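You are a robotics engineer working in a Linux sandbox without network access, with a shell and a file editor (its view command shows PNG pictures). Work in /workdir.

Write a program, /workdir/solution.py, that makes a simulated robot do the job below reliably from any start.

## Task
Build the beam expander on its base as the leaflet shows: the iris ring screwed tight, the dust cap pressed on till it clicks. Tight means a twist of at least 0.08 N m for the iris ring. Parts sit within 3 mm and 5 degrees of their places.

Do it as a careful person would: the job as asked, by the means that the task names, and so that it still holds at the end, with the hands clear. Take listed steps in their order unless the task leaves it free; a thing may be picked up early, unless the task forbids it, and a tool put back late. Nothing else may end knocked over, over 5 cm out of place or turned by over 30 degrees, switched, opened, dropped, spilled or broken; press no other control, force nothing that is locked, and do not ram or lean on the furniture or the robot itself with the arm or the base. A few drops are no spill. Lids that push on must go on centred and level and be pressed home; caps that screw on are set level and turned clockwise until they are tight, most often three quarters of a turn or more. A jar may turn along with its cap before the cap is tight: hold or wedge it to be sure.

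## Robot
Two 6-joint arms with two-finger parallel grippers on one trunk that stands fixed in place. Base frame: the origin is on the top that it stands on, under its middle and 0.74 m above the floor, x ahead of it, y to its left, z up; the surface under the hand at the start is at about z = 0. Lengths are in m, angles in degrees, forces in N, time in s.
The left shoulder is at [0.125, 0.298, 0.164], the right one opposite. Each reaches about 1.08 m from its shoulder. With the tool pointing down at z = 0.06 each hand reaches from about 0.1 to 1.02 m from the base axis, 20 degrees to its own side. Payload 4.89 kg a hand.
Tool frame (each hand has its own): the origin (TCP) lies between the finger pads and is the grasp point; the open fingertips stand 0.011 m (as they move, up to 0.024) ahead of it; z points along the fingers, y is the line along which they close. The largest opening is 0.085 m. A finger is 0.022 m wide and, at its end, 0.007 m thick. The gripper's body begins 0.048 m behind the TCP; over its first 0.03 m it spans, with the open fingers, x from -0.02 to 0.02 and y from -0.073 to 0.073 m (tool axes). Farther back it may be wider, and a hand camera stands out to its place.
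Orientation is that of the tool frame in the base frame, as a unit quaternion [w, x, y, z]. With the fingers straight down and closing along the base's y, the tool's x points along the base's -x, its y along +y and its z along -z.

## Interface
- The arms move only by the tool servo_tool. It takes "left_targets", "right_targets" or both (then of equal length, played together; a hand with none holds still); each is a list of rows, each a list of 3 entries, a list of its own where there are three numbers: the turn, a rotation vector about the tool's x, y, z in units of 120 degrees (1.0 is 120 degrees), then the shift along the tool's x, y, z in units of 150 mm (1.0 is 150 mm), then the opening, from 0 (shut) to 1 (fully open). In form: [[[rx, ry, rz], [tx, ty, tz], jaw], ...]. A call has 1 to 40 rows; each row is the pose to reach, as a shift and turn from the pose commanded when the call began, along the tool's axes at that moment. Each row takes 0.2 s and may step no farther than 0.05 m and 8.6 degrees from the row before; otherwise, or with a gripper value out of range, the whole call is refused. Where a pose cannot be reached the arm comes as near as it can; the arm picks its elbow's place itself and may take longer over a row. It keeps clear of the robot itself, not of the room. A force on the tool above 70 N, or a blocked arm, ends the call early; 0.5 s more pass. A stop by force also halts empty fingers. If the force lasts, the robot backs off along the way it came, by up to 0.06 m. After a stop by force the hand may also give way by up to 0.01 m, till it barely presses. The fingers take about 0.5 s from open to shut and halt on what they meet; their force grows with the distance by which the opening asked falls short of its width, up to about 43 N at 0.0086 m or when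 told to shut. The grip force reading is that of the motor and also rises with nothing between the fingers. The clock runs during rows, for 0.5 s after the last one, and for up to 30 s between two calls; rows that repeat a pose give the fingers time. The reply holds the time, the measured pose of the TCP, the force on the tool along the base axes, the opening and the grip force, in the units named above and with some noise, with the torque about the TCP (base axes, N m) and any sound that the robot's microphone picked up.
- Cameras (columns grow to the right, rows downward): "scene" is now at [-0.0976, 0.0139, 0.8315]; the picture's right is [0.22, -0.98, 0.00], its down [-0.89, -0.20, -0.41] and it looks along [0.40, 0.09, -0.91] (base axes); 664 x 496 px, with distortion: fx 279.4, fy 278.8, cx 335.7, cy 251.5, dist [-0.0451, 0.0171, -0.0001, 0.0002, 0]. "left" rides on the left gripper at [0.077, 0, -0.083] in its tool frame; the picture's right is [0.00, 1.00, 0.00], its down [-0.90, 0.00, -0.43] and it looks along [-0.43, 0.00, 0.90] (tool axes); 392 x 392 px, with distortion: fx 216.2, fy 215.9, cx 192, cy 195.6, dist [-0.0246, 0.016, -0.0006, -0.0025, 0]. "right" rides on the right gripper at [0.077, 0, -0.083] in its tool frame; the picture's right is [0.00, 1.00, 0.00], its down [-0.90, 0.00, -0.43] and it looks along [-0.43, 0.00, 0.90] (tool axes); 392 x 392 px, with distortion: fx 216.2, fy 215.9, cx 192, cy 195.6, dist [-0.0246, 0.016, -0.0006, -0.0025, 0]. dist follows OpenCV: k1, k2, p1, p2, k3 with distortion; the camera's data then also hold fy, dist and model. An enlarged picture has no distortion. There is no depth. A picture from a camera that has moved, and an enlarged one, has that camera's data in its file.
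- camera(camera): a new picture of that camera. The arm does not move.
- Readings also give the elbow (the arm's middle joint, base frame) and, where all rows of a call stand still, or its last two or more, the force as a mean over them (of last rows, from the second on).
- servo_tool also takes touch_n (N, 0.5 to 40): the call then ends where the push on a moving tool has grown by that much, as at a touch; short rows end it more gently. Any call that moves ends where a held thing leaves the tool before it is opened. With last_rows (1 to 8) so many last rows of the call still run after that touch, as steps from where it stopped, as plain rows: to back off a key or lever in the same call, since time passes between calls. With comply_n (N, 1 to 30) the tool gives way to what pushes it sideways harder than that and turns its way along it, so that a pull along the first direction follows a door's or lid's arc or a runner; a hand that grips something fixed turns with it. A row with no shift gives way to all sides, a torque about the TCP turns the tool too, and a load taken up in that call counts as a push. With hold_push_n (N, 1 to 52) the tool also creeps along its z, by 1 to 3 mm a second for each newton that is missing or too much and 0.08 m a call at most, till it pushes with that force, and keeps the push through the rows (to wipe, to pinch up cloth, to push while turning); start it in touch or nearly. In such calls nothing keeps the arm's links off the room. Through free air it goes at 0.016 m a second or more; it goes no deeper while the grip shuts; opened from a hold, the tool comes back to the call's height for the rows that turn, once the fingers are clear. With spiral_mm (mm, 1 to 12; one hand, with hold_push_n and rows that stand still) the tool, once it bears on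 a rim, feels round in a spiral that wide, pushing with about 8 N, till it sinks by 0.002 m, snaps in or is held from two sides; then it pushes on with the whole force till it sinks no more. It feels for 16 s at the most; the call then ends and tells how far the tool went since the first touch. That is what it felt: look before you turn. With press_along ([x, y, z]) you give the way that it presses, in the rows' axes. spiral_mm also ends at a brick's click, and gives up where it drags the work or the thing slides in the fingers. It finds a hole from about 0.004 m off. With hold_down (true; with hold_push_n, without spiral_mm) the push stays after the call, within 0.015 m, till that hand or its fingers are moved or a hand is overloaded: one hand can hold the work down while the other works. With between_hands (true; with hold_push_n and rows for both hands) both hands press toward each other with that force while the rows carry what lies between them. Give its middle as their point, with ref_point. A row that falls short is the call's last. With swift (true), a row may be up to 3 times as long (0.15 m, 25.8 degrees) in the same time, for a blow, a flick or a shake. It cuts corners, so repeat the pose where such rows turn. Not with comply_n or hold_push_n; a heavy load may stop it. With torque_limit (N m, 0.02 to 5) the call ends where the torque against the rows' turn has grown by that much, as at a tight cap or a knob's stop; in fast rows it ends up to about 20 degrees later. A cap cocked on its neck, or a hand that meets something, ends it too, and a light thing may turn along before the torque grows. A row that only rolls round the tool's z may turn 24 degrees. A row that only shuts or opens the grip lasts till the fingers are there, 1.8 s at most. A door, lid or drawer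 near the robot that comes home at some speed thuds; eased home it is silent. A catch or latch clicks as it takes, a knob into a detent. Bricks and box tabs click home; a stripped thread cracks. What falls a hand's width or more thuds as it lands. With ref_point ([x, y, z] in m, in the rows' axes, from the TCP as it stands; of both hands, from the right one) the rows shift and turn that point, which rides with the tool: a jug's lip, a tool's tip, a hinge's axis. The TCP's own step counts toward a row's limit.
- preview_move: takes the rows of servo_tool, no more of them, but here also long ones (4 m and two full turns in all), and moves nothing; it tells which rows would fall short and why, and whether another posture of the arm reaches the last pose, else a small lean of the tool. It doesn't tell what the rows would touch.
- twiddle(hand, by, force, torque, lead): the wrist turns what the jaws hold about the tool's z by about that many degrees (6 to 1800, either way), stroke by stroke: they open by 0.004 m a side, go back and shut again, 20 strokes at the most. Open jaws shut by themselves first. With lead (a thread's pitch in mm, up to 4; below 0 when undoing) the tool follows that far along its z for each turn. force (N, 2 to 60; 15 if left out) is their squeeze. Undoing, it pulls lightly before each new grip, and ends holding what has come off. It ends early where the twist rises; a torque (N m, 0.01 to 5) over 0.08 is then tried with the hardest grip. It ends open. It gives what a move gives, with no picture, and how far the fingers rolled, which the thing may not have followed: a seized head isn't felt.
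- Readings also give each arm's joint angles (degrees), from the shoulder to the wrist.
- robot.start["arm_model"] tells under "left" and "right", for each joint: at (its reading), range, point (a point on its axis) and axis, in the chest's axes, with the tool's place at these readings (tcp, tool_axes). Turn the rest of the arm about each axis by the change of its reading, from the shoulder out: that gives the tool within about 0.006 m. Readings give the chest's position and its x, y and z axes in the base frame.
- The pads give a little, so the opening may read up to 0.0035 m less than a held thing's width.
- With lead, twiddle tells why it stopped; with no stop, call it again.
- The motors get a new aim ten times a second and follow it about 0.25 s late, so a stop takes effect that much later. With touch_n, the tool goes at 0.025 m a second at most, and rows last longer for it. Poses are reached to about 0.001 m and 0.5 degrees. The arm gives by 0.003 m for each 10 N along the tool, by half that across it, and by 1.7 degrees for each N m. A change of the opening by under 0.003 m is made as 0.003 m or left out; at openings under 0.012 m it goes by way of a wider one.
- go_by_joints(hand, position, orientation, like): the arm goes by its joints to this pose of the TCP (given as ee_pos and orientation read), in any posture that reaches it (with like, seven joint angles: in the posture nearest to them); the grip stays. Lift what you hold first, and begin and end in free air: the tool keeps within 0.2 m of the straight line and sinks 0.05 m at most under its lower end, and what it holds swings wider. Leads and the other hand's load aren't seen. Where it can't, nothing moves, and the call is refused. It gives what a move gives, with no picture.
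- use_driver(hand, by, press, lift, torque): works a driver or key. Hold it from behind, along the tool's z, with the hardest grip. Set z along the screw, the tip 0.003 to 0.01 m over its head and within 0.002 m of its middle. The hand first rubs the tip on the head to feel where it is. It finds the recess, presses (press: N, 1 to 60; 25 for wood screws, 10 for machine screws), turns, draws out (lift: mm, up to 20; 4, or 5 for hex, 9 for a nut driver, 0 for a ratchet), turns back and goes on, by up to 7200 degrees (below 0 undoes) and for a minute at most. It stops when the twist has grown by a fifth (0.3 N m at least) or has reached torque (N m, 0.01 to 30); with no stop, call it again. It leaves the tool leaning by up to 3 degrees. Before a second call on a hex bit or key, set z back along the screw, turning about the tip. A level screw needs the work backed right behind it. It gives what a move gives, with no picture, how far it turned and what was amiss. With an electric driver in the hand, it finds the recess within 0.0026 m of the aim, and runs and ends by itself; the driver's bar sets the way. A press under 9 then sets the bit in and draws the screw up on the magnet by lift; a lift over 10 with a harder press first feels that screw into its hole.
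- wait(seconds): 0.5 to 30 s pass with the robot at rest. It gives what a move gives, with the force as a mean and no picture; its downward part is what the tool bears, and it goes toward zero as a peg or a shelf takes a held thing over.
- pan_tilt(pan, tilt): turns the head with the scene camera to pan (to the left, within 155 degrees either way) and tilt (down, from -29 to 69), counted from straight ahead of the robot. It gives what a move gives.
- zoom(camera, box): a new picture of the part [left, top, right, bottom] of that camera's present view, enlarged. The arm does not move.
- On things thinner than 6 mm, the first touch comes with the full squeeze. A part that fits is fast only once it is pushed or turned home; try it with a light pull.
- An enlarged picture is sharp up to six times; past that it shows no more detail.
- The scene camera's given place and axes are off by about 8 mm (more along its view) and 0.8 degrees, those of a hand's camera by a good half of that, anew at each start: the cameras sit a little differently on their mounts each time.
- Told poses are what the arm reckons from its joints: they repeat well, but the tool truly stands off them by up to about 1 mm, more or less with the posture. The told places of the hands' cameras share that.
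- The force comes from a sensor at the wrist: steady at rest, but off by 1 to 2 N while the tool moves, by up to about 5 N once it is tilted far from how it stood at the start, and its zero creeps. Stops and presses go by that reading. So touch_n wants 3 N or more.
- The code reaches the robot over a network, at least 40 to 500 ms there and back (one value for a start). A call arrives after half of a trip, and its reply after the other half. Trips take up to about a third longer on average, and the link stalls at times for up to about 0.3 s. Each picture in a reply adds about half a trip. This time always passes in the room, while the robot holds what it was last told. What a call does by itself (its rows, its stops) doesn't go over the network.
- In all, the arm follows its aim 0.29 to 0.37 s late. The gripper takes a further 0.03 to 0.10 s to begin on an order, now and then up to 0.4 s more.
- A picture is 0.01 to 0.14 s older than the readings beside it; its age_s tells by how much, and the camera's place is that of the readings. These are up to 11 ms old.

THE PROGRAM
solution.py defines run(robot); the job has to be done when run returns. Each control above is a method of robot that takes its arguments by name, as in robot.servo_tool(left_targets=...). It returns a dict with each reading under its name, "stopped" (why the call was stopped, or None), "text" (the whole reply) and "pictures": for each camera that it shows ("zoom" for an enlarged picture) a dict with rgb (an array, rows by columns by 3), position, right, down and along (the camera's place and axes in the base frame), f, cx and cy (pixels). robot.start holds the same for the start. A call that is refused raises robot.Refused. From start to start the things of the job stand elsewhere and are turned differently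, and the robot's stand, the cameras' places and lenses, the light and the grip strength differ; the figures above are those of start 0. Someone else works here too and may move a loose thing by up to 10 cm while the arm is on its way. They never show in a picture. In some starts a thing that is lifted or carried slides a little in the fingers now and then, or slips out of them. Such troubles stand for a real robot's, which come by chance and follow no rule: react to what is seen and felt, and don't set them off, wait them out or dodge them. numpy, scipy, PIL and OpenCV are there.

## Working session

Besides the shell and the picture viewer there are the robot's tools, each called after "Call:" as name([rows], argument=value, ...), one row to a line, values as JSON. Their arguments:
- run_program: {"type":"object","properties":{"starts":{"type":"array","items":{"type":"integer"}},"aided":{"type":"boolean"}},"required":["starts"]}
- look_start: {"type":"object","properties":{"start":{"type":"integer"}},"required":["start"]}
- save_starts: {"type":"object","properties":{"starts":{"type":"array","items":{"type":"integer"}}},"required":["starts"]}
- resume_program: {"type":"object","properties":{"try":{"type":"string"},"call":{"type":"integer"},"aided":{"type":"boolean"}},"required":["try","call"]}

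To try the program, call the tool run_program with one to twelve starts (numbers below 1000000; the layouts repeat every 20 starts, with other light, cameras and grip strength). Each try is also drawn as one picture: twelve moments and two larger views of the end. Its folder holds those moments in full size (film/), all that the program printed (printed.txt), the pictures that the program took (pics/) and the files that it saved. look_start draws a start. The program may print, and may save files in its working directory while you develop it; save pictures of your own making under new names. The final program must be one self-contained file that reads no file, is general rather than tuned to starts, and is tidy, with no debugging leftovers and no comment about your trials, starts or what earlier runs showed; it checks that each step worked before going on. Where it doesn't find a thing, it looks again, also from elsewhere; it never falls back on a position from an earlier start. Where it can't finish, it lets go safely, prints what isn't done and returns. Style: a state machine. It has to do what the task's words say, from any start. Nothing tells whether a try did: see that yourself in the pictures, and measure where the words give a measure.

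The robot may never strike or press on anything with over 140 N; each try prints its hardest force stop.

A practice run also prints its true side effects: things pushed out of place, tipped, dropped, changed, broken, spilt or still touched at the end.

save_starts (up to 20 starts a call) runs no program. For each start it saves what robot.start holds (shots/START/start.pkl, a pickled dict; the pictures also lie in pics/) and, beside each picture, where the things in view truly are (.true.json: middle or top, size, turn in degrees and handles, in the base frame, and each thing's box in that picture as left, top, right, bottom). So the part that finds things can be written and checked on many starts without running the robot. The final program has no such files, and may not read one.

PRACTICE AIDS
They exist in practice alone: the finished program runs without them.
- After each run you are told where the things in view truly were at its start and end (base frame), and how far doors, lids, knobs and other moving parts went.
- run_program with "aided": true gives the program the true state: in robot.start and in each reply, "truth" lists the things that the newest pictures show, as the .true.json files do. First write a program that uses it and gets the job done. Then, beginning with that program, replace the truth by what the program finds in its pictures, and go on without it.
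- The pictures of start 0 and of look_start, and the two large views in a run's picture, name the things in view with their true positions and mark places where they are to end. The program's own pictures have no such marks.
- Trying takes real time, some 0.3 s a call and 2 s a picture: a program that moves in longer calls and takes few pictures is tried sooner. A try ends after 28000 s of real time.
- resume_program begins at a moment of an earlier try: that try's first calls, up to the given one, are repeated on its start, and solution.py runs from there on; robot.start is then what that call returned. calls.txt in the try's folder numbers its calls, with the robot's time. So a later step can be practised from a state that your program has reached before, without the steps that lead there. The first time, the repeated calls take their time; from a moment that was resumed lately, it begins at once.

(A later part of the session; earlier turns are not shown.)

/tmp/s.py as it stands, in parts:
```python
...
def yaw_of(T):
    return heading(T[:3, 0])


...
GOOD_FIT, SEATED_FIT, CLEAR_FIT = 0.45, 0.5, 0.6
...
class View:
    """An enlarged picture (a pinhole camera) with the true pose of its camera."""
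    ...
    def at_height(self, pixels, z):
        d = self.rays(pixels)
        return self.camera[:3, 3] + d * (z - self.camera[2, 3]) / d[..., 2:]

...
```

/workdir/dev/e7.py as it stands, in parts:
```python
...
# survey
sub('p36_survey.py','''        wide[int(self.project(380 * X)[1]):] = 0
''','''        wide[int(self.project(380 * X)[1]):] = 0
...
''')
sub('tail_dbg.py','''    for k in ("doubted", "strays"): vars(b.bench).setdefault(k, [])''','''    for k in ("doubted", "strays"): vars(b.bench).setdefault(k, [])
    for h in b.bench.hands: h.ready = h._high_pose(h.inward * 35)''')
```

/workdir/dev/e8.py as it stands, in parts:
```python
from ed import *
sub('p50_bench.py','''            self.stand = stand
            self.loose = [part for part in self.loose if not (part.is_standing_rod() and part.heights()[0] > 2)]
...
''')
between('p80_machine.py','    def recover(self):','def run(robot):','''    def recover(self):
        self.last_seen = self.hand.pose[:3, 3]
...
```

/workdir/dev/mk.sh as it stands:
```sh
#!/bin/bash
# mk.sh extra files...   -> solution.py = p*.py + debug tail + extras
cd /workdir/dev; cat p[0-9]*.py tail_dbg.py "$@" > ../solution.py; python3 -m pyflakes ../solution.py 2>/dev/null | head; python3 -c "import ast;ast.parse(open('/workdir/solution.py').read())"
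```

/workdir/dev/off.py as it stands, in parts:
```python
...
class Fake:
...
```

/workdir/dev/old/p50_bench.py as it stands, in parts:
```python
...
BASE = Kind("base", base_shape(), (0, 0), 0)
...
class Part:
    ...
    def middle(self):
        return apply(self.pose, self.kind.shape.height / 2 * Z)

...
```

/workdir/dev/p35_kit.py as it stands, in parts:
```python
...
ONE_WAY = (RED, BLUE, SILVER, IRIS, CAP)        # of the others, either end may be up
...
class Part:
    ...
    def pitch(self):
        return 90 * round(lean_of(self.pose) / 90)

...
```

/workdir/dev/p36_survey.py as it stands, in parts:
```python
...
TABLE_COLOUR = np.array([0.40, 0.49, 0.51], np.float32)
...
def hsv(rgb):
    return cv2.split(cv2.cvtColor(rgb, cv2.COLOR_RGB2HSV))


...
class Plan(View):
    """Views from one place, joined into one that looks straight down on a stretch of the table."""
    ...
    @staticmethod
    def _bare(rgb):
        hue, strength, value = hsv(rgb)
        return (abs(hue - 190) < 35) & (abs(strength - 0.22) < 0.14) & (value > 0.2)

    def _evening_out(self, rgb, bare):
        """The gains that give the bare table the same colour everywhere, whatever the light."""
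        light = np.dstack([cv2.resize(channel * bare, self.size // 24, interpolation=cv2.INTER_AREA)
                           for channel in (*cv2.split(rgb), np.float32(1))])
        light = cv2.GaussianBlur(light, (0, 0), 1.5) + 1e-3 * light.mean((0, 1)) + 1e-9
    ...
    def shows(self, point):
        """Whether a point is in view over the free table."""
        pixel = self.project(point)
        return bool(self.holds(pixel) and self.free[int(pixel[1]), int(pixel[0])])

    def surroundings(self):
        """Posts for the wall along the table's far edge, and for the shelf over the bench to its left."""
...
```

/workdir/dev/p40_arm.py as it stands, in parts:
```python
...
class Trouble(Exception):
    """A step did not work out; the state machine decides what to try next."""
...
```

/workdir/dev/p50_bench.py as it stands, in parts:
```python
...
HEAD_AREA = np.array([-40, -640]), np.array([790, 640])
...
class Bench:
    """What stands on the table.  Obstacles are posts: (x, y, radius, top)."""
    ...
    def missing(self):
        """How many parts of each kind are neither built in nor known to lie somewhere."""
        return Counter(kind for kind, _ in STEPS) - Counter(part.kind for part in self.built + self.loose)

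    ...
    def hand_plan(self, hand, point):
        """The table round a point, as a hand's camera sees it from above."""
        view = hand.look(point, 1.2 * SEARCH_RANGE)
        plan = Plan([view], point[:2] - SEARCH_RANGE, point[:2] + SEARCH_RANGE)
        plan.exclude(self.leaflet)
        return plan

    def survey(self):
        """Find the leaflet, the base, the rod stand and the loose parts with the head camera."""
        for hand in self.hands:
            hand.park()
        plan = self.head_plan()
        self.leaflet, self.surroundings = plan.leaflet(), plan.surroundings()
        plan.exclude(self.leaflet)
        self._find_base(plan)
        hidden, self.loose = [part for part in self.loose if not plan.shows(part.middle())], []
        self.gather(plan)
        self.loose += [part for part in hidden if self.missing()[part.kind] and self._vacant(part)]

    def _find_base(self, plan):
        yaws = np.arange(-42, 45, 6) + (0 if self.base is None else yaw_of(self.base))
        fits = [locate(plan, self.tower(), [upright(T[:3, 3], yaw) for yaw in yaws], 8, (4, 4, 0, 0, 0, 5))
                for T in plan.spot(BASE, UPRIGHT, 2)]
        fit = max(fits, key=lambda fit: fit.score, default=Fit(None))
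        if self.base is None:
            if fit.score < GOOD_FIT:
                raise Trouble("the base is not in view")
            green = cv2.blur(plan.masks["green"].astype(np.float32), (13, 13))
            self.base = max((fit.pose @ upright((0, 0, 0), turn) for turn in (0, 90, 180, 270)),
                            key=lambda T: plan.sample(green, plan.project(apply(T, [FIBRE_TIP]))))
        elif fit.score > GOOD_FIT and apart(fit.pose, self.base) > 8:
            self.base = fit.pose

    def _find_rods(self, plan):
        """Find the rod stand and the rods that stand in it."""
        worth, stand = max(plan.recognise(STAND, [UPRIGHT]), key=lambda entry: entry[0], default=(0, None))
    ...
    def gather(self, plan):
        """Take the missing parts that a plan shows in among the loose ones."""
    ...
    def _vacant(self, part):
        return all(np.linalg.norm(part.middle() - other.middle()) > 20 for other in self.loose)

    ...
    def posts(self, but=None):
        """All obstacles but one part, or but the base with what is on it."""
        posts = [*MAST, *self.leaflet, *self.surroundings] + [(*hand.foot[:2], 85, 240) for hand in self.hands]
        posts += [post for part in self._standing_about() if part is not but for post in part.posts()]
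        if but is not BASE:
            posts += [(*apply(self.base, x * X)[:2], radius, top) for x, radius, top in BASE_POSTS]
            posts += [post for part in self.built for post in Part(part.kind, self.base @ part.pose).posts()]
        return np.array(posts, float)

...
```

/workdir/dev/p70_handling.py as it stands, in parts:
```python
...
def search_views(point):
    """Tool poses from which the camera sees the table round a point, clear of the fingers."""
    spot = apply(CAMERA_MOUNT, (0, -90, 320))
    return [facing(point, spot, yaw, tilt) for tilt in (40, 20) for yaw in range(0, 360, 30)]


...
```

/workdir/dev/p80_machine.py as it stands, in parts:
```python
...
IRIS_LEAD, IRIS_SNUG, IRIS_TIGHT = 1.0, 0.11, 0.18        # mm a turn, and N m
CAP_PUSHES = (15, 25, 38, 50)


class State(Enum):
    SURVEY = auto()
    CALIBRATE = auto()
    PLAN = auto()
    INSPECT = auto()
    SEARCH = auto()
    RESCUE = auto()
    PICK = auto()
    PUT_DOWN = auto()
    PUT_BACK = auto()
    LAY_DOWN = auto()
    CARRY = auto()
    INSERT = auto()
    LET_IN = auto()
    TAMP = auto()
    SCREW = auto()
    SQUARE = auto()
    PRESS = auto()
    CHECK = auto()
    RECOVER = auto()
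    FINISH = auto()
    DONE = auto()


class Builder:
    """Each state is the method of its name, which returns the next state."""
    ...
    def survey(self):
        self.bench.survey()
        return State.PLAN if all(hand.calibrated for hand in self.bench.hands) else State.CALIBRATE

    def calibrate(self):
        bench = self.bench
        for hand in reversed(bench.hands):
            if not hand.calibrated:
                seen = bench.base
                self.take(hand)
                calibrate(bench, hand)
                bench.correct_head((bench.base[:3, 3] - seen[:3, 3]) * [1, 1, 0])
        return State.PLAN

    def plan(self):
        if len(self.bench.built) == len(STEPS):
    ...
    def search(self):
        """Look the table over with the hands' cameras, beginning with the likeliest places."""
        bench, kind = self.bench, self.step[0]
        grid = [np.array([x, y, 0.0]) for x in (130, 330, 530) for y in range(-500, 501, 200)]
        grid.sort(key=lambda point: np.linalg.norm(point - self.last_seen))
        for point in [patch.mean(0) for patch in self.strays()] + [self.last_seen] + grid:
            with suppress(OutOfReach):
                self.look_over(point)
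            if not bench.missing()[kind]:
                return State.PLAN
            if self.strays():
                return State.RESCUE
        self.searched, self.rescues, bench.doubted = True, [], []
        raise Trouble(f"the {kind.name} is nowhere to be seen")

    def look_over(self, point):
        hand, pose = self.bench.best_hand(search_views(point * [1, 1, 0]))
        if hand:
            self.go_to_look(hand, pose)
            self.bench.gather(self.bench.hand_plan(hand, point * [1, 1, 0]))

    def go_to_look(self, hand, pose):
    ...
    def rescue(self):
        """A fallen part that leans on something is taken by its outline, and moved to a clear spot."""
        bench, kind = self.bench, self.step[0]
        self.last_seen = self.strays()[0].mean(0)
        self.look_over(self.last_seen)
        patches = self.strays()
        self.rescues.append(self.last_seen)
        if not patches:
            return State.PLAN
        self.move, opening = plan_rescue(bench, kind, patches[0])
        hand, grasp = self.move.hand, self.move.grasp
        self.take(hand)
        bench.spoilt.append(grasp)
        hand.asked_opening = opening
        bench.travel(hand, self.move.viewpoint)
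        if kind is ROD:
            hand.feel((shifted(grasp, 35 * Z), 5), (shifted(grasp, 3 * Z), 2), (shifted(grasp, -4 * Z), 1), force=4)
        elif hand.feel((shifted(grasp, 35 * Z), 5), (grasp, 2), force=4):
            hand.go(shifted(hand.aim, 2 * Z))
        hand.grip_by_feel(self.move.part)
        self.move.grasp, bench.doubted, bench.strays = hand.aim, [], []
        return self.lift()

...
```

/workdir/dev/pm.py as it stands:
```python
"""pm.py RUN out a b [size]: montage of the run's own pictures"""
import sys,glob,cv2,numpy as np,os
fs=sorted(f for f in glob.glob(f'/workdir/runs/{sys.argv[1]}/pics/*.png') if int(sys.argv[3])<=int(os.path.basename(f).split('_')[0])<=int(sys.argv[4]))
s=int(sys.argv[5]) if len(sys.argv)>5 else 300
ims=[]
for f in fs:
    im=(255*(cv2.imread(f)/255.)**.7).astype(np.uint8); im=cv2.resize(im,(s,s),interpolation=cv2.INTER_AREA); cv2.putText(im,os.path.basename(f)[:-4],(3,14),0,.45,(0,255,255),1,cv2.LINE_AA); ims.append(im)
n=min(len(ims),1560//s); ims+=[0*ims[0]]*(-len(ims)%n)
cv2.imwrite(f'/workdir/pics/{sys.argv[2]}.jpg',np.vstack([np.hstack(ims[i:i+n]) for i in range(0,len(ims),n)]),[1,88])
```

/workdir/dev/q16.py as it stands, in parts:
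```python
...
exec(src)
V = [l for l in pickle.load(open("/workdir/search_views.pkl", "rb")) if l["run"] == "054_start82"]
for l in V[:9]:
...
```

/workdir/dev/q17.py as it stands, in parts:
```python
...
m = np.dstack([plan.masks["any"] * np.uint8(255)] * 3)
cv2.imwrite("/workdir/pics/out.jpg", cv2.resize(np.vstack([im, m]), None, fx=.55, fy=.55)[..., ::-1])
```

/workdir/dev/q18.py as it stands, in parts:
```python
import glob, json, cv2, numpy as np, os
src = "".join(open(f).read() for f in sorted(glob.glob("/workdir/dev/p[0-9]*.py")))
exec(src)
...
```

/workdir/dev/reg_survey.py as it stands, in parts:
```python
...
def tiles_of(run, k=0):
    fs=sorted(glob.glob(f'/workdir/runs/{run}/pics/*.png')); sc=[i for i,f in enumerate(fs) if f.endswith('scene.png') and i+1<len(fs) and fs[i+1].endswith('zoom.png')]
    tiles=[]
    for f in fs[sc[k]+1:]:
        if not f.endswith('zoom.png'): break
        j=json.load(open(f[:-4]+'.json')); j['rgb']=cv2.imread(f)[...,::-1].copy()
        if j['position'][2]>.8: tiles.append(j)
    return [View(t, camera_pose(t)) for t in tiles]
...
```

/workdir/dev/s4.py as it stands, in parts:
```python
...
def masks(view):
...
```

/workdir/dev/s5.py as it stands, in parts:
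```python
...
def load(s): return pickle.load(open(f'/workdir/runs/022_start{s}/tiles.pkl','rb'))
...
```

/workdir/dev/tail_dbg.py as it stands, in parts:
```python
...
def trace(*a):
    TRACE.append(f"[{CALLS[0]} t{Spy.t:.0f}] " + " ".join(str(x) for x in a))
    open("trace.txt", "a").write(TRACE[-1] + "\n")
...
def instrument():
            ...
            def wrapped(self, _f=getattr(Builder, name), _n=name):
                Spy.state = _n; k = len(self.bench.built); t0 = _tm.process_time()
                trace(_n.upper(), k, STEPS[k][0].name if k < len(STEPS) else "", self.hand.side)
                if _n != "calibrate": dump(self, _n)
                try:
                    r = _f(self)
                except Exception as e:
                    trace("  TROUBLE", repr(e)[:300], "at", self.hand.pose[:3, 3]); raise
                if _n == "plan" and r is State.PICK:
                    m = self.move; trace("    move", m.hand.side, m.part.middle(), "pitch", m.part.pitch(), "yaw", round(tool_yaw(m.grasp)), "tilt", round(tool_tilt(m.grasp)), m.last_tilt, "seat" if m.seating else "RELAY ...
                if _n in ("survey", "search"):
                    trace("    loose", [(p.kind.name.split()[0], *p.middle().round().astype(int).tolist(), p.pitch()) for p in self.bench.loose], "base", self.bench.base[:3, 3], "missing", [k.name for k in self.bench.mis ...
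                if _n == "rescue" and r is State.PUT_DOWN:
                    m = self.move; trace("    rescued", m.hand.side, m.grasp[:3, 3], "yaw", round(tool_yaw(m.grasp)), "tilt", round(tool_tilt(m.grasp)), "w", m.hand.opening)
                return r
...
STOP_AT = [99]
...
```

```bash
cd /workdir/dev; python3 - <<'EOF'
def sub(f, a, b):
    s = open(f).read(); assert s.count(a) == 1, (f, a, s.count(a)); open(f, "w").write(s.replace(a, b))
sub("p36_survey.py", '''    def _bare(rgb):
        hue, strength, value = hsv(rgb)
        return''', '''    def _bare(rgb):
        """Where the bare table shows: whatever the camera's colour cast, it is the bluest large thing."""
        hue, strength, value = hsv(rgb)
        bluish = (abs(hue - 190) < 40) & (strength > 0.06) & (value > 0.15)
        if bluish.any():
            bluest = bluish & (strength >= np.median(strength[bluish]))
            hue, strength, value = hsv(rgb * (TABLE_COLOUR / np.maximum(np.median(rgb[bluest], 0), 0.05)))
        return''')
sub("p50_bench.py", '''        self._find_base(plan)
        hidden, self.loose = [part for part in self.loose if not plan.shows(part.middle())], []
        self.gather(plan)
        self.loose += [part for part in hidden if self.missing()[part.kind] and self._vacant(part)]

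    def _find_base(self, plan):
''', '''        if self.find_base(plan):
            hidden, self.loose = [part for part in self.loose if not plan.shows(part.middle())], []
            self.gather(plan)
            self.loose += [part for part in hidden if self.missing()[part.kind] and self._vacant(part)]

    def find_base(self, plan):
        """Look for the base in a plan.  Returns True if its place is known."""
''')
sub("p50_bench.py", '''        if self.base is None:
            if fit.score < GOOD_FIT:
                raise Trouble("the base is not in view")
            green''', '''        if fit.score > GOOD_FIT and self.base is None:
            green''')
sub("p50_bench.py", '''            self.base = fit.pose

    def _find_rods''', '''            self.base = fit.pose
        return self.base is not None

    def _find_rods''')
sub("p50_bench.py", "        if but is not BASE:\n", "        if but is not BASE and self.base is not None:\n")
sub("p80_machine.py", "CAP_PUSHES = (15, 25, 38, 50)\n", "CAP_PUSHES = (15, 25, 38, 50)\nSEARCH_GRID = [np.array([x, y, 0.0]) for x in (130, 330, 530) for y in range(-500, 501, 200)]\n")
sub("p80_machine.py", "    SURVEY = auto()\n", "    SURVEY = auto()\n    SEEK_BASE = auto()\n")
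sub("p80_machine.py", '''        self.bench.survey()
        return State.PLAN if all(hand.calibrated for hand in self.bench.hands) else State.CALIBRATE
''', '''        self.bench.survey()
        if self.bench.base is None:
            return State.SEEK_BASE
        return State.PLAN if all(hand.calibrated for hand in self.bench.hands) else State.CALIBRATE

    def seek_base(self):
        """The head camera does not show the base: look for it with the hands' cameras."""
        for point in sorted(SEARCH_GRID, key=np.linalg.norm):
            with suppress(OutOfReach):
                self.look_over(point, self.bench.find_base)
            if self.bench.base is not None:
                return State.SURVEY
        raise Trouble("the base is nowhere to be seen")
''')
sub("p80_machine.py", '''        grid = [np.array([x, y, 0.0]) for x in (130, 330, 530) for y in range(-500, 501, 200)]
        grid.sort(key=lambda point: np.linalg.norm(point - self.last_seen))
''', '''        grid = sorted(SEARCH_GRID, key=lambda point: np.linalg.norm(point - self.last_seen))
''')
sub("p80_machine.py", "                self.look_over(point)\n", "                self.look_over(point, bench.gather)\n")
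sub("p80_machine.py", "        self.look_over(self.last_seen)\n", "        self.look_over(self.last_seen, bench.gather)\n")
sub("p80_machine.py", '''    def look_over(self, point):
''', '''    def look_over(self, point, read):
        """Take a hand's camera over a point, and give the plan of what it sees to read."""
''')
sub("p80_machine.py", "            self.bench.gather(self.bench.hand_plan(hand, point * [1, 1, 0]))\n", "            read(self.bench.hand_plan(hand, point * [1, 1, 0]))\n")
sub("tail_dbg.py", '''"base", self.bench.base[:3, 3], "missing"''', '''"base", None if self.bench.base is None else self.bench.base[:3, 3], "missing"''')
EOF
grep -n "look_over" p*.py inj.py
cat > reg2.py <<'EOF'
# first surveys of recent runs with the present code, with extra colour casts
import sys; part, casts = int(sys.argv[1]), eval(sys.argv[2]); names = sys.argv[3:]; sys.argv = ["", "999"]
exec(open("reg_survey.py").read())
for run in names[part::2]:
    tiles = tiles_of(run)[:15]; ref = None
    for cast in casts:
        ts = []
        for t in tiles:
            ts.append(View(dict(rgb=np.clip(t.rgb * np.array(cast), 0, 255).astype(np.uint8), f=t.f, cx=t.centre[0], cy=t.centre[1]), t.camera))
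        b = Bench(Fake(0))
        for h in b.hands: h.parked = True
        b.head_plan = lambda: Plan(ts, *HEAD_AREA)
        b.survey()
        print(run, cast, len(b.loose), [k.name for k in b.missing()], None if b.base is None else (b.base[:2, 3].round().tolist(), round(yaw_of(b.base))), "leaflet", len(b.leaflet), "pitch", sum(p.pitch() != 0 and (p.kind in ONE_WAY or p.pitch() == 90) for p in b.loose), "far", round(b.surroundings[0][0] - 1e5), round(b.surroundings[1][1]), flush=True)
EOF
R="056_start91 056_start90 056_start92 056_start93 056_start94 055_start85 055_start86 055_start87 055_start88 055_start89 054_start81 054_start82 036_start41 045_start60 041_start53 050_start78"
(timeout 300 python3 reg2.py 0 "[(1,1,1)]" $R > /tmp/r0.txt 2>&1 &) ; timeout 300 python3 reg2.py 1 "[(1,1,1)]" $R > /tmp/r1.txt 2>&1; sleep 4; cat /tmp/r0.txt /tmp/r1.txt
```

```text
p80_machine.py:98:                self.look_over(point, self.bench.find_base)
p80_machine.py:150:                self.look_over(point, bench.gather)
p80_machine.py:158:    def look_over(self, point, read):
p80_machine.py:227:        self.look_over(self.last_seen, bench.gather)
056_start91 (1, 1, 1) 15 [] ([217.0, -192.0], 174) leaflet 161 pitch 0 far 734 580
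056_start92 (1, 1, 1) 15 [] ([177.0, 122.0], -38) leaflet 161 pitch 0 far 772 635
056_start94 (1, 1, 1) 15 [] ([203.0, -31.0], -103) leaflet 161 pitch 0 far 723 638
055_start86 (1, 1, 1) 15 [] ([349.0, -64.0], -164) leaflet 378 pitch 0 far 673 571
055_start88 (1, 1, 1) 15 [] ([305.0, 74.0], -90) leaflet 161 pitch 0 far 730 670
054_start81 (1, 1, 1) 15 [] ([180.0, 38.0], 24) leaflet 161 pitch 0 far 728 623
036_start41 (1, 1, 1) 15 [] ([186.0, 29.0], 24) leaflet 161 pitch 0 far 741 617
041_start53 (1, 1, 1) 15 [] ([230.0, 26.0], -151) leaflet 154 pitch 0 far 759 623
056_start90 (1, 1, 1) 15 [] ([227.0, 67.0], -176) leaflet 378 pitch 0 far 651 543
056_start93 (1, 1, 1) 15 [] ([224.0, 24.0], -151) leaflet 154 pitch 0 far 750 626
055_start85 (1, 1, 1) 15 [] ([335.0, -55.0], -87) leaflet 161 pitch 0 far 725 607
055_start87 (1, 1, 1) 15 [] ([169.0, -52.0], -103) leaflet 322 pitch 0 far 707 583
055_start89 (1, 1, 1) 15 [] ([228.0, 84.0], -118) leaflet 161 pitch 0 far 725 617
054_start82 (1, 1, 1) 15 [] ([428.0, -151.0], 81) leaflet 154 pitch 0 far 750 570
045_start60 (1, 1, 1) 15 [] ([148.0, 60.0], -172) leaflet 378 pitch 0 far 684 670
050_start78 (1, 1, 1) 15 [] ([269.0, 40.0], -20) leaflet 161 pitch 0 far 712 661
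```

```bash
cd /workdir/dev; R="056_start92 054_start81 055_start86 041_start53"; C="[(.62,.95,1.05),(1.1,1,.93),(1.17,1,.88),(.6,.6,.6),(1.5,1.5,1.5),(.92,1.08,.92),(1.04,.9,1.04)]"
(timeout 300 python3 reg2.py 0 "$C" $R > /tmp/r0.txt 2>&1 &) ; timeout 300 python3 reg2.py 1 "$C" $R > /tmp/r1.txt 2>&1; sleep 4; cat /tmp/r0.txt /tmp/r1.txt | cut -c1-230; grep -n "camera\|pan_tilt" ../runs/055_start86/calls.txt; ls ../runs/055_start86/pics | grep -v json | tr '\n' ' ' | cut -c1-2600
```

```text
056_start92 (0.62, 0.95, 1.05) 15 [] ([176.0, 122.0], -38) leaflet 161 pitch 0 far 772 635
056_start92 (1.1, 1, 0.93) 15 [] ([177.0, 122.0], -38) leaflet 161 pitch 0 far 772 635
056_start92 (1.17, 1, 0.88) 0 ['green lens cell', 'short lens tube', 'cage rod', 'red cage plate', 'gold waveplate cell', 'long lens tube', 'blue cage plate', 'purple lens cell', 'silver end plate', 'iris ring', 'dust cap'] None l
056_start92 (0.6, 0.6, 0.6) 15 [] ([177.0, 122.0], -38) leaflet 161 pitch 0 far 772 635
056_start92 (1.5, 1.5, 1.5) 15 [] ([177.0, 122.0], -38) leaflet 161 pitch 0 far 772 635
056_start92 (0.92, 1.08, 0.92) 15 [] ([176.0, 122.0], -38) leaflet 161 pitch 0 far 772 635
056_start92 (1.04, 0.9, 1.04) 15 [] ([176.0, 122.0], -38) leaflet 161 pitch 0 far 772 635
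055_start86 (0.62, 0.95, 1.05) 15 [] ([349.0, -64.0], -164) leaflet 378 pitch 0 far 673 571
055_start86 (1.1, 1, 0.93) 15 [] ([349.0, -64.0], -164) leaflet 378 pitch 0 far 673 571
055_start86 (1.17, 1, 0.88) 15 [] ([349.0, -64.0], -164) leaflet 378 pitch 0 far 672 569
055_start86 (0.6, 0.6, 0.6) 15 [] ([349.0, -64.0], -164) leaflet 378 pitch 0 far 673 571
055_start86 (1.5, 1.5, 1.5) 15 [] ([349.0, -64.0], -164) leaflet 378 pitch 0 far 673 571
055_start86 (0.92, 1.08, 0.92) 15 [] ([349.0, -64.0], -164) leaflet 378 pitch 0 far 673 571
054_start81 (0.62, 0.95, 1.05) 15 [] ([180.0, 38.0], 24) leaflet 161 pitch 0 far 728 623
054_start81 (1.1, 1, 0.93) 15 [] ([180.0, 38.0], 24) leaflet 161 pitch 0 far 727 621
054_start81 (1.17, 1, 0.88) 0 ['green lens cell', 'short lens tube', 'cage rod', 'red cage plate', 'gold waveplate cell', 'long lens tube', 'blue cage plate', 'purple lens cell', 'silver end plate', 'iris ring', 'dust cap'] None l
054_start81 (0.6, 0.6, 0.6) 15 [] ([180.0, 38.0], 24) leaflet 161 pitch 0 far 728 623
054_start81 (1.5, 1.5, 1.5) 15 [] ([180.0, 38.0], 24) leaflet 161 pitch 0 far 728 623
054_start81 (0.92, 1.08, 0.92) 15 [] ([180.0, 38.0], 24) leaflet 161 pitch 0 far 728 623
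054_start81 (1.04, 0.9, 1.04) 15 [] ([180.0, 38.0], 24) leaflet 161 pitch 0 far 727 622
041_start53 (0.62, 0.95, 1.05) 15 [] ([230.0, 26.0], -151) leaflet 154 pitch 0 far 759 623
041_start53 (1.1, 1, 0.93) 15 [] ([230.0, 26.0], -151) leaflet 154 pitch 0 far 759 622
041_start53 (1.17, 1, 0.88) 0 ['green lens cell', 'short lens tube', 'cage rod', 'red cage plate', 'gold waveplate cell', 'long lens tube', 'blue cage plate', 'purple lens cell', 'silver end plate', 'iris ring', 'dust cap'] None l
041_start53 (0.6, 0.6, 0.6) 15 [] ([230.0, 26.0], -151) leaflet 154 pitch 0 far 759 623
041_start53 (1.5, 1.5, 1.5) 15 [] ([230.0, 26.0], -151) leaflet 154 pitch 0 far 759 623
041_start53 (0.92, 1.08, 0.92) 15 [] ([230.0, 26.0], -151) leaflet 154 pitch 0 far 759 623
041_start53 (1.04, 0.9, 1.04) 15 [] ([230.0, 26.0], -151) leaflet 154 pitch 0 far 759 623
4:4 20.6 s pan_tilt
5:5 20.8 s camera
118:118 301.0 s pan_tilt
119:119 301.2 s camera
179:179 425.3 s pan_tilt
180:180 425.6 s camera
387:387 942.9 s pan_tilt
388:388 943.1 s camera
000_left.png 000_right.png 000_scene.png 007_scene.png 008_zoom.png 009_zoom.png 010_zoom.png 011_zoom.png 012_zoom.png 013_zoom.png 014_zoom.png 015_zoom.png 016_zoom.png 017_zoom.png 018_zoom.png 019_zoom.png 025_zoom.png 027_zoom.png 030_zoom.png 032_zoom.png 035_zoom.png 037_zoom.png 040_zoom.png 044_zoom.png 047_zoom.png 056_zoom.png 059_zoom.png 061_zoom.png 063_zoom.png 066_zoom.png 068_zoom.png 071_zoom.png 073_zoom.png 076_zoom.png 078_zoom.png 086_zoom.png 090_zoom.png 096_zoom.png 097_zoom.png 105_zoom.png 113_zoom.png 116_zoom.png 122_zoom.png 123_zoom.png 131_zoom.png 134_zoom.png 137_zoom.png 147_scene.png 148_zoom.png 149_zoom.png 150_zoom.png 151_zoom.png 152_zoom.png 153_zoom.png 154_zoom.png 155_zoom.png 156_zoom.png 157_zoom.png 158_zoom.png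 159_zoom.png 164_zoom.png 167_zoom.png 173_zoom.png 174_zoom.png 175_zoom.png 177_zoom.png 179_zoom.png 187_zoom.png 189_zoom.png 192_zoom.png 198_zoom.png 199_zoom.png 200_zoom.png 202_zoom.png 204_zoom.png 213_scene.png 214_zoom.png 215_zoom.png 216_zoom.png 217_zoom.png 218_zoom.png 219_zoom.png 220_zoom.png 221_zoom.png 222_zoom.png 223_zoom.png 224_zoom.png 225_zoom.png 230_zoom.png 232_zoom.png 234_zoom.png 237_zoom.png 243_zoom.png 244_zoom.png 245_zoom.png 247_zoom.png 249_zoom.png 258_zoom.png 260_zoom.png 263_zoom.png 269_zoom.png 270_zoom.png 271_zoom.png 273_zoom.png 275_zoom.png 284_zoom.png 291_zoom.png 293_zoom.png 295_zoom.png 297_zoom.png 299_zoom.png 301_zoom.png 304_zoom.png 306_zoom.png 308_zoom.png 310_zoom.png 312_zoom.png 315_zoom.png 322_zoom.png 328_zoom.png 331_zoom.png 338_zoom.png 340_zoom.png 349_zoom.png 351_zoom.png 353_zoom.png 355_zoom.png 358_zoom.png 363_zoom.png 364_zoom.png 373_zoom.png 379_zoom.png 383_zoom.png 388_zoom.png 389_zoom.png 396_zoom.png 403_zoom.png 406_zoom.png 411_zoom.png 412_zoom.png 419_zoom.png 421_zoom.png 425_zoom.png 435_scene.png 436_zoom.png 437_zoom.png 438_zoom.png 439_zoom.png 440_zoom.png 441_zoom.png 442_zoom.png 443_zoom.png 444_zoom.png 445_zoom.png 446_zoom.png 447_zoom.png 451_zoom.png 454_zoom.png 459_zoom.png 460_zoom.png 468_zoom.png 470_zoom.png 473_zoom.png 478_zoom.png 479_zoom.png 486_zoom.png 488_zoom.png 491_zoom.png 497_zoom.png 503_zoom.png 506_zoom.png 511_zoom.png 512_zoom.png 519_zoom.png 522_zoom.png 525_zoom.png 531_zoom.png 532_zoom.png 539_zoom.png 541_zoom.png 544_zoom.png 549_zoom.png 550_zoom.png 555_zoom.png 569_zoom.png 571_zoom.png 574_zoom.png 579_zoom.png 580_zoom.png 585_zoom.png 595_zoom.png 
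```

```bash
cd /workdir/dev; python3 - <<'EOF'
s = open("p36_survey.py").read()
a = s.index("        hue, strength, value = hsv(rgb)\n        bluish"); b = s.index("        return (abs(hue - 190) < 35)")
s = s[:a] + '''        lit = rgb[rgb.max(2) >= rgb.max() / 8][::16] + 0.01
        blueness = lit[:, 2] / lit[:, 0]
        table = np.median(lit[abs(blueness - np.percentile(blueness, 80, method="nearest")) < 0.12], 0)
        hue, strength, value = hsv(rgb * (TABLE_COLOUR / table))
''' + s[b:]
open("p36_survey.py", "w").write(s)
EOF
cat > q19.py <<'EOF'
import pickle, sys, glob
src = "".join(open(f).read() for f in sorted(glob.glob("/workdir/dev/p[0-9]*.py")))
exec(src)
V = pickle.load(open("/workdir/search_views.pkl", "rb"))
new = Plan._bare
def old(rgb):
    hue, strength, value = hsv(rgb)
    return (abs(hue - 190) < 35) & (abs(strength - 0.22) < 0.14) & (value > 0.2)
seen = Counter(); res = []
for l in V:
    seen[l["run"]] += 1
    if seen[l["run"]] > 20: continue
    v = View(dict(rgb=l["rgb"], f=l["f"], cx=l["centre"][0], cy=l["centre"][1]), l["camera"], l["tool"])
    p = v.at_height(v.size / 2, 0); ps = []
    for f in (old, new):
        Plan._bare = staticmethod(f); ps.append(Plan([v], p[:2] - 135, p[:2] + 135))
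    a, b = ps
    d = ((a.masks["any"] != b.masks["any"]) & (a.free | b.free)).mean() + (a.free != b.free).mean()
    t = lambda q: np.where((q.free & ~q.masks["any"])[..., None], 255, np.where(q.free[..., None], 0, 110)).repeat(3, 2).astype(np.uint8)
    res.append((d, cv2.resize(np.hstack([a.rgb, t(a), t(b)]), (480, 160))))
res.sort(key=lambda e: -e[0]); print(len(res), np.round([r[0] for r in res[:40]], 3))
ims = [r[1] for r in res[:18]]
cv2.imwrite("/workdir/pics/out.jpg", np.vstack([np.hstack(ims[i:i+3]) for i in range(0, 18, 3)])[..., ::-1])
EOF
(python3 q19.py > /tmp/r0.txt 2>&1; timeout 200 python3 reg2.py 0 "[(1,1,1)]" 055_start86 x 055_start87 x 045_start60 x 056_start90 x 054_start82 >> /tmp/r0.txt 2>&1) & 
timeout 300 python3 reg2.py 0 "[(1,1,1),(1.25,1,.83),(.62,.95,1.05),(.6,.6,.6)]" 056_start91 x 054_start81 x 041_start53 > /tmp/r1.txt 2>&1; wait; cat /tmp/r0.txt /tmp/r1.txt | cut -c1-230
```

```text
210 [0.116 0.083 0.035 0.033 0.031 0.03  0.028 0.026 0.023 0.018 0.018 0.016
 0.014 0.014 0.013 0.01  0.01  0.008 0.007 0.006 0.005 0.005 0.004 0.004
 0.004 0.004 0.003 0.003 0.003 0.003 0.003 0.003 0.003 0.003 0.002 0.002
 0.002 0.002 0.002 0.002]
055_start86 (1, 1, 1) 15 [] ([349.0, -64.0], -164) leaflet 378 pitch 0 far 673 571
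055_start87 (1, 1, 1) 15 [] ([169.0, -52.0], -103) leaflet 322 pitch 0 far 707 583
045_start60 (1, 1, 1) 15 [] ([148.0, 60.0], -172) leaflet 378 pitch 0 far 685 670
056_start90 (1, 1, 1) 15 [] ([227.0, 67.0], -176) leaflet 378 pitch 0 far 651 543
054_start82 (1, 1, 1) 15 [] ([428.0, -151.0], 81) leaflet 154 pitch 0 far 750 570
056_start91 (1, 1, 1) 15 [] ([217.0, -192.0], 174) leaflet 161 pitch 0 far 734 580
056_start91 (1.25, 1, 0.83) 15 [] ([217.0, -192.0], 174) leaflet 161 pitch 0 far 734 580
056_start91 (0.62, 0.95, 1.05) 15 [] ([217.0, -192.0], 174) leaflet 161 pitch 0 far 734 580
056_start91 (0.6, 0.6, 0.6) 15 [] ([217.0, -192.0], 174) leaflet 161 pitch 0 far 734 580
054_start81 (1, 1, 1) 15 [] ([180.0, 38.0], 24) leaflet 161 pitch 0 far 728 623
054_start81 (1.25, 1, 0.83) 15 [] ([180.0, 38.0], 24) leaflet 161 pitch 0 far 728 623
054_start81 (0.62, 0.95, 1.05) 15 [] ([180.0, 38.0], 24) leaflet 161 pitch 0 far 728 623
054_start81 (0.6, 0.6, 0.6) 15 [] ([180.0, 38.0], 24) leaflet 161 pitch 0 far 728 623
041_start53 (1, 1, 1) 15 [] ([230.0, 26.0], -151) leaflet 154 pitch 0 far 759 623
041_start53 (1.25, 1, 0.83) 15 [] ([230.0, 26.0], -151) leaflet 154 pitch 0 far 759 623
041_start53 (0.62, 0.95, 1.05) 15 [] ([230.0, 26.0], -151) leaflet 154 pitch 0 far 759 623
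041_start53 (0.6, 0.6, 0.6) 15 [] ([230.0, 26.0], -151) leaflet 154 pitch 0 far 759 623
```

View /workdir/pics/out.jpg

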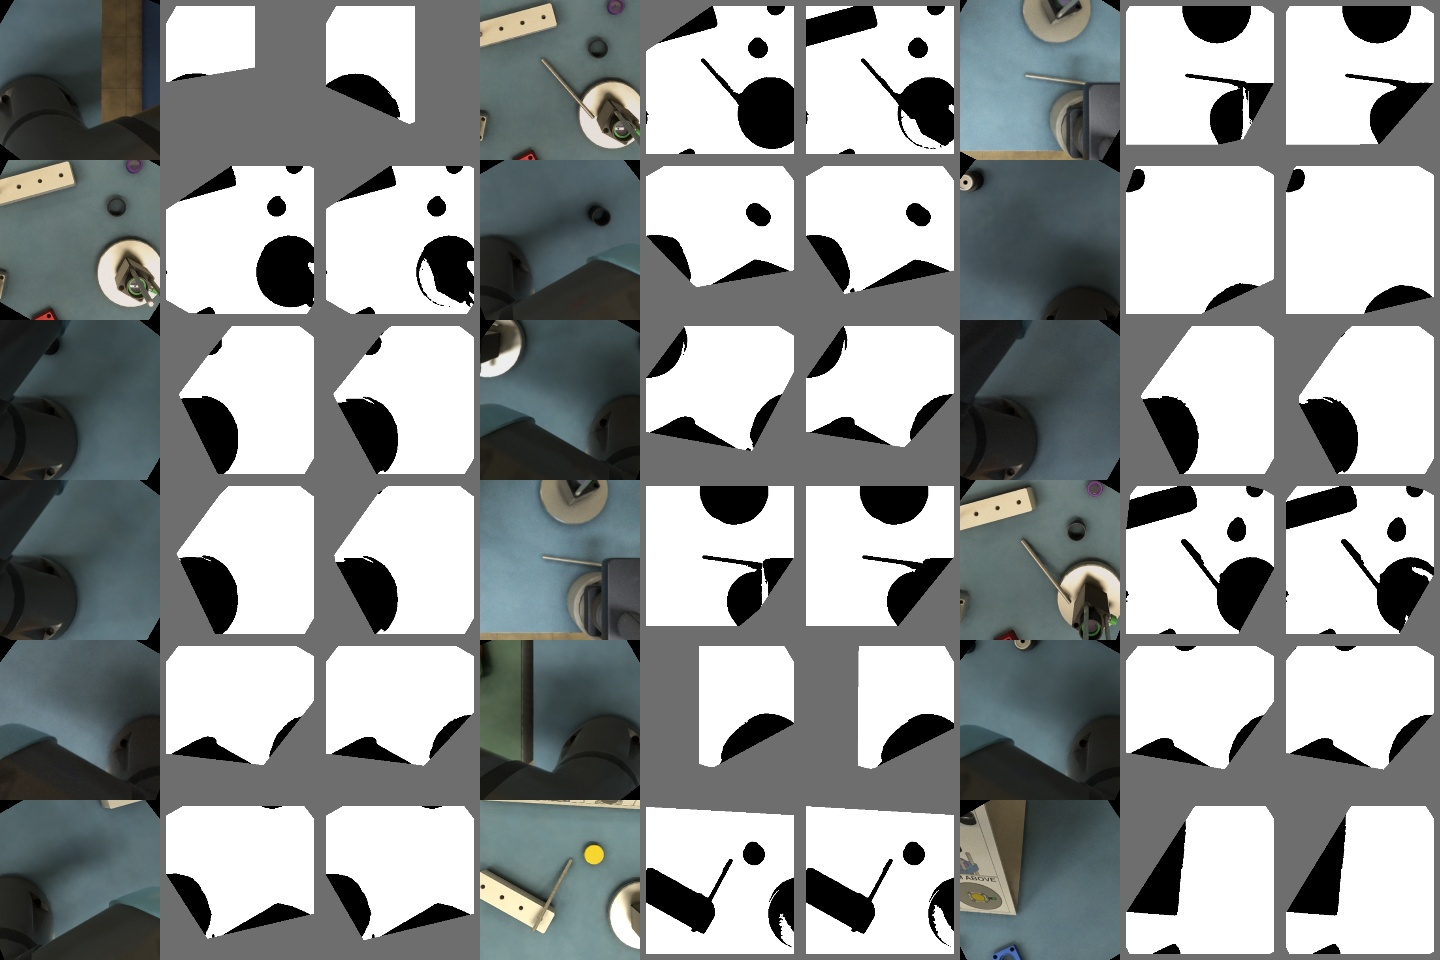

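```bash
cd /workdir/dev; python3 - <<'EOF'
s = open("p36_survey.py").read()
a = "(abs(strength - 0.22) < 0.14) & (value > 0.2)"
assert s.count(a) == 1
open("p36_survey.py", "w").write(s.replace(a, a + " & (rgb.min(2) < 0.85)"))
EOF
sed -n '/def _bare/,/^$/p' p36_survey.py; python3 pm.py 055_start86 out 230 340
```

```text
    def _bare(rgb):
        """Where the bare table shows: whatever the camera's colour cast, it is the bluest large thing."""
        lit = rgb[rgb.max(2) >= rgb.max() / 8][::16] + 0.01
        blueness = lit[:, 2] / lit[:, 0]
        table = np.median(lit[abs(blueness - np.percentile(blueness, 80, method="nearest")) < 0.12], 0)
        hue, strength, value = hsv(rgb * (TABLE_COLOUR / table))
        return (abs(hue - 190) < 35) & (abs(strength - 0.22) < 0.14) & (value > 0.2) & (rgb.min(2) < 0.85)
```

View /workdir/pics/out.jpg

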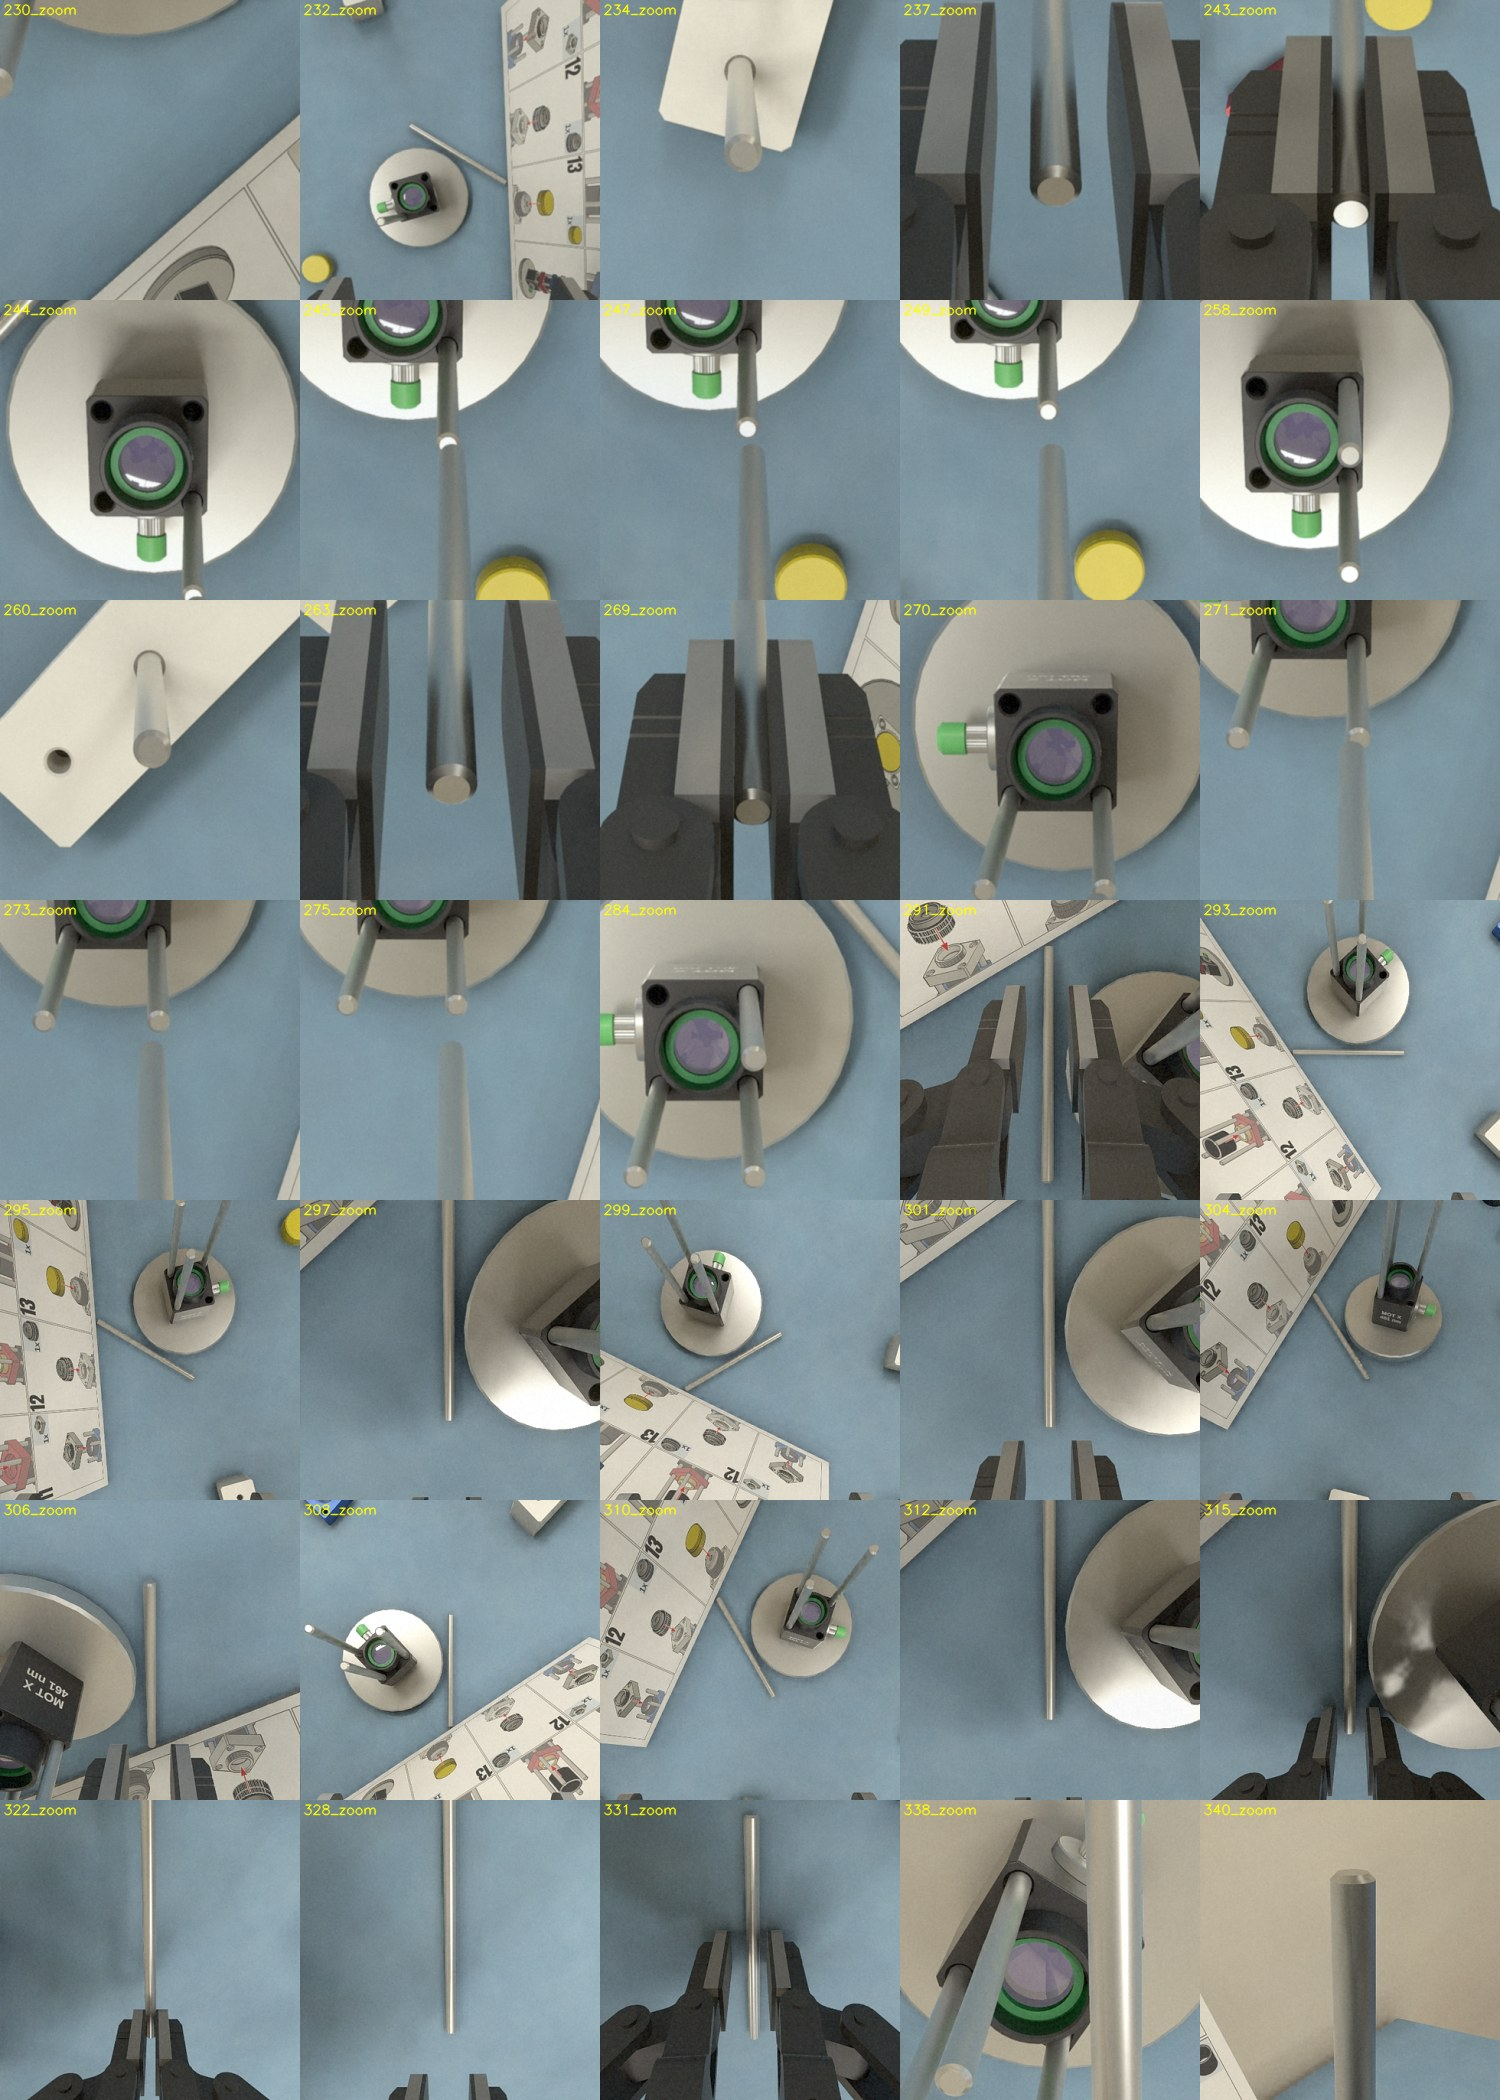

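```bash
cd /workdir/dev; cat > r.py <<'EOF'
STOP_AT[0] = 3
_find_base = Bench.find_base
def _blind(self, plan):
    if plan.camera[2, 3] > 800: return self.base is not None
    r = _find_base(self, plan); trace("    hand sees base", r, self.base[:3, 3] if r else "", round(yaw_of(self.base)) if r else ""); return r
Bench.find_base = _blind
EOF
./mk.sh r.py; awk 'length>120' p[0-9]*.py
```

```text
(no output)
```

Call:
resume_program(try="056_start91", call=0)

```text
refused: call: 1 to 530 in that try
```

Call:
save_starts(starts=[91])

```text
shots/91: start.pkl, pics/000_scene.true.json, pics/000_right.true.json, pics/000_left.true.json
```

```bash
cd /workdir/dev; head -5 ../runs/056_start91/calls.txt; cat >> r.py <<'EOF'
_init = Builder.__init__
def _resumed(self, robot):
    s = _pk.load(open("/workdir/shots/91/start.pkl", "rb"))
    robot.start = dict(robot.start, pictures=s["pictures"], arm_model=s["arm_model"])
    _init(self, robot)
    for h in self.bench.hands: h.parked = True
Builder.__init__ = _resumed
EOF
./mk.sh r.py
```

```text
1 7.9 s servo_tool
2 17.4 s servo_tool
3 19.7 s servo_tool
4 20.8 s pan_tilt
5 20.9 s camera
```

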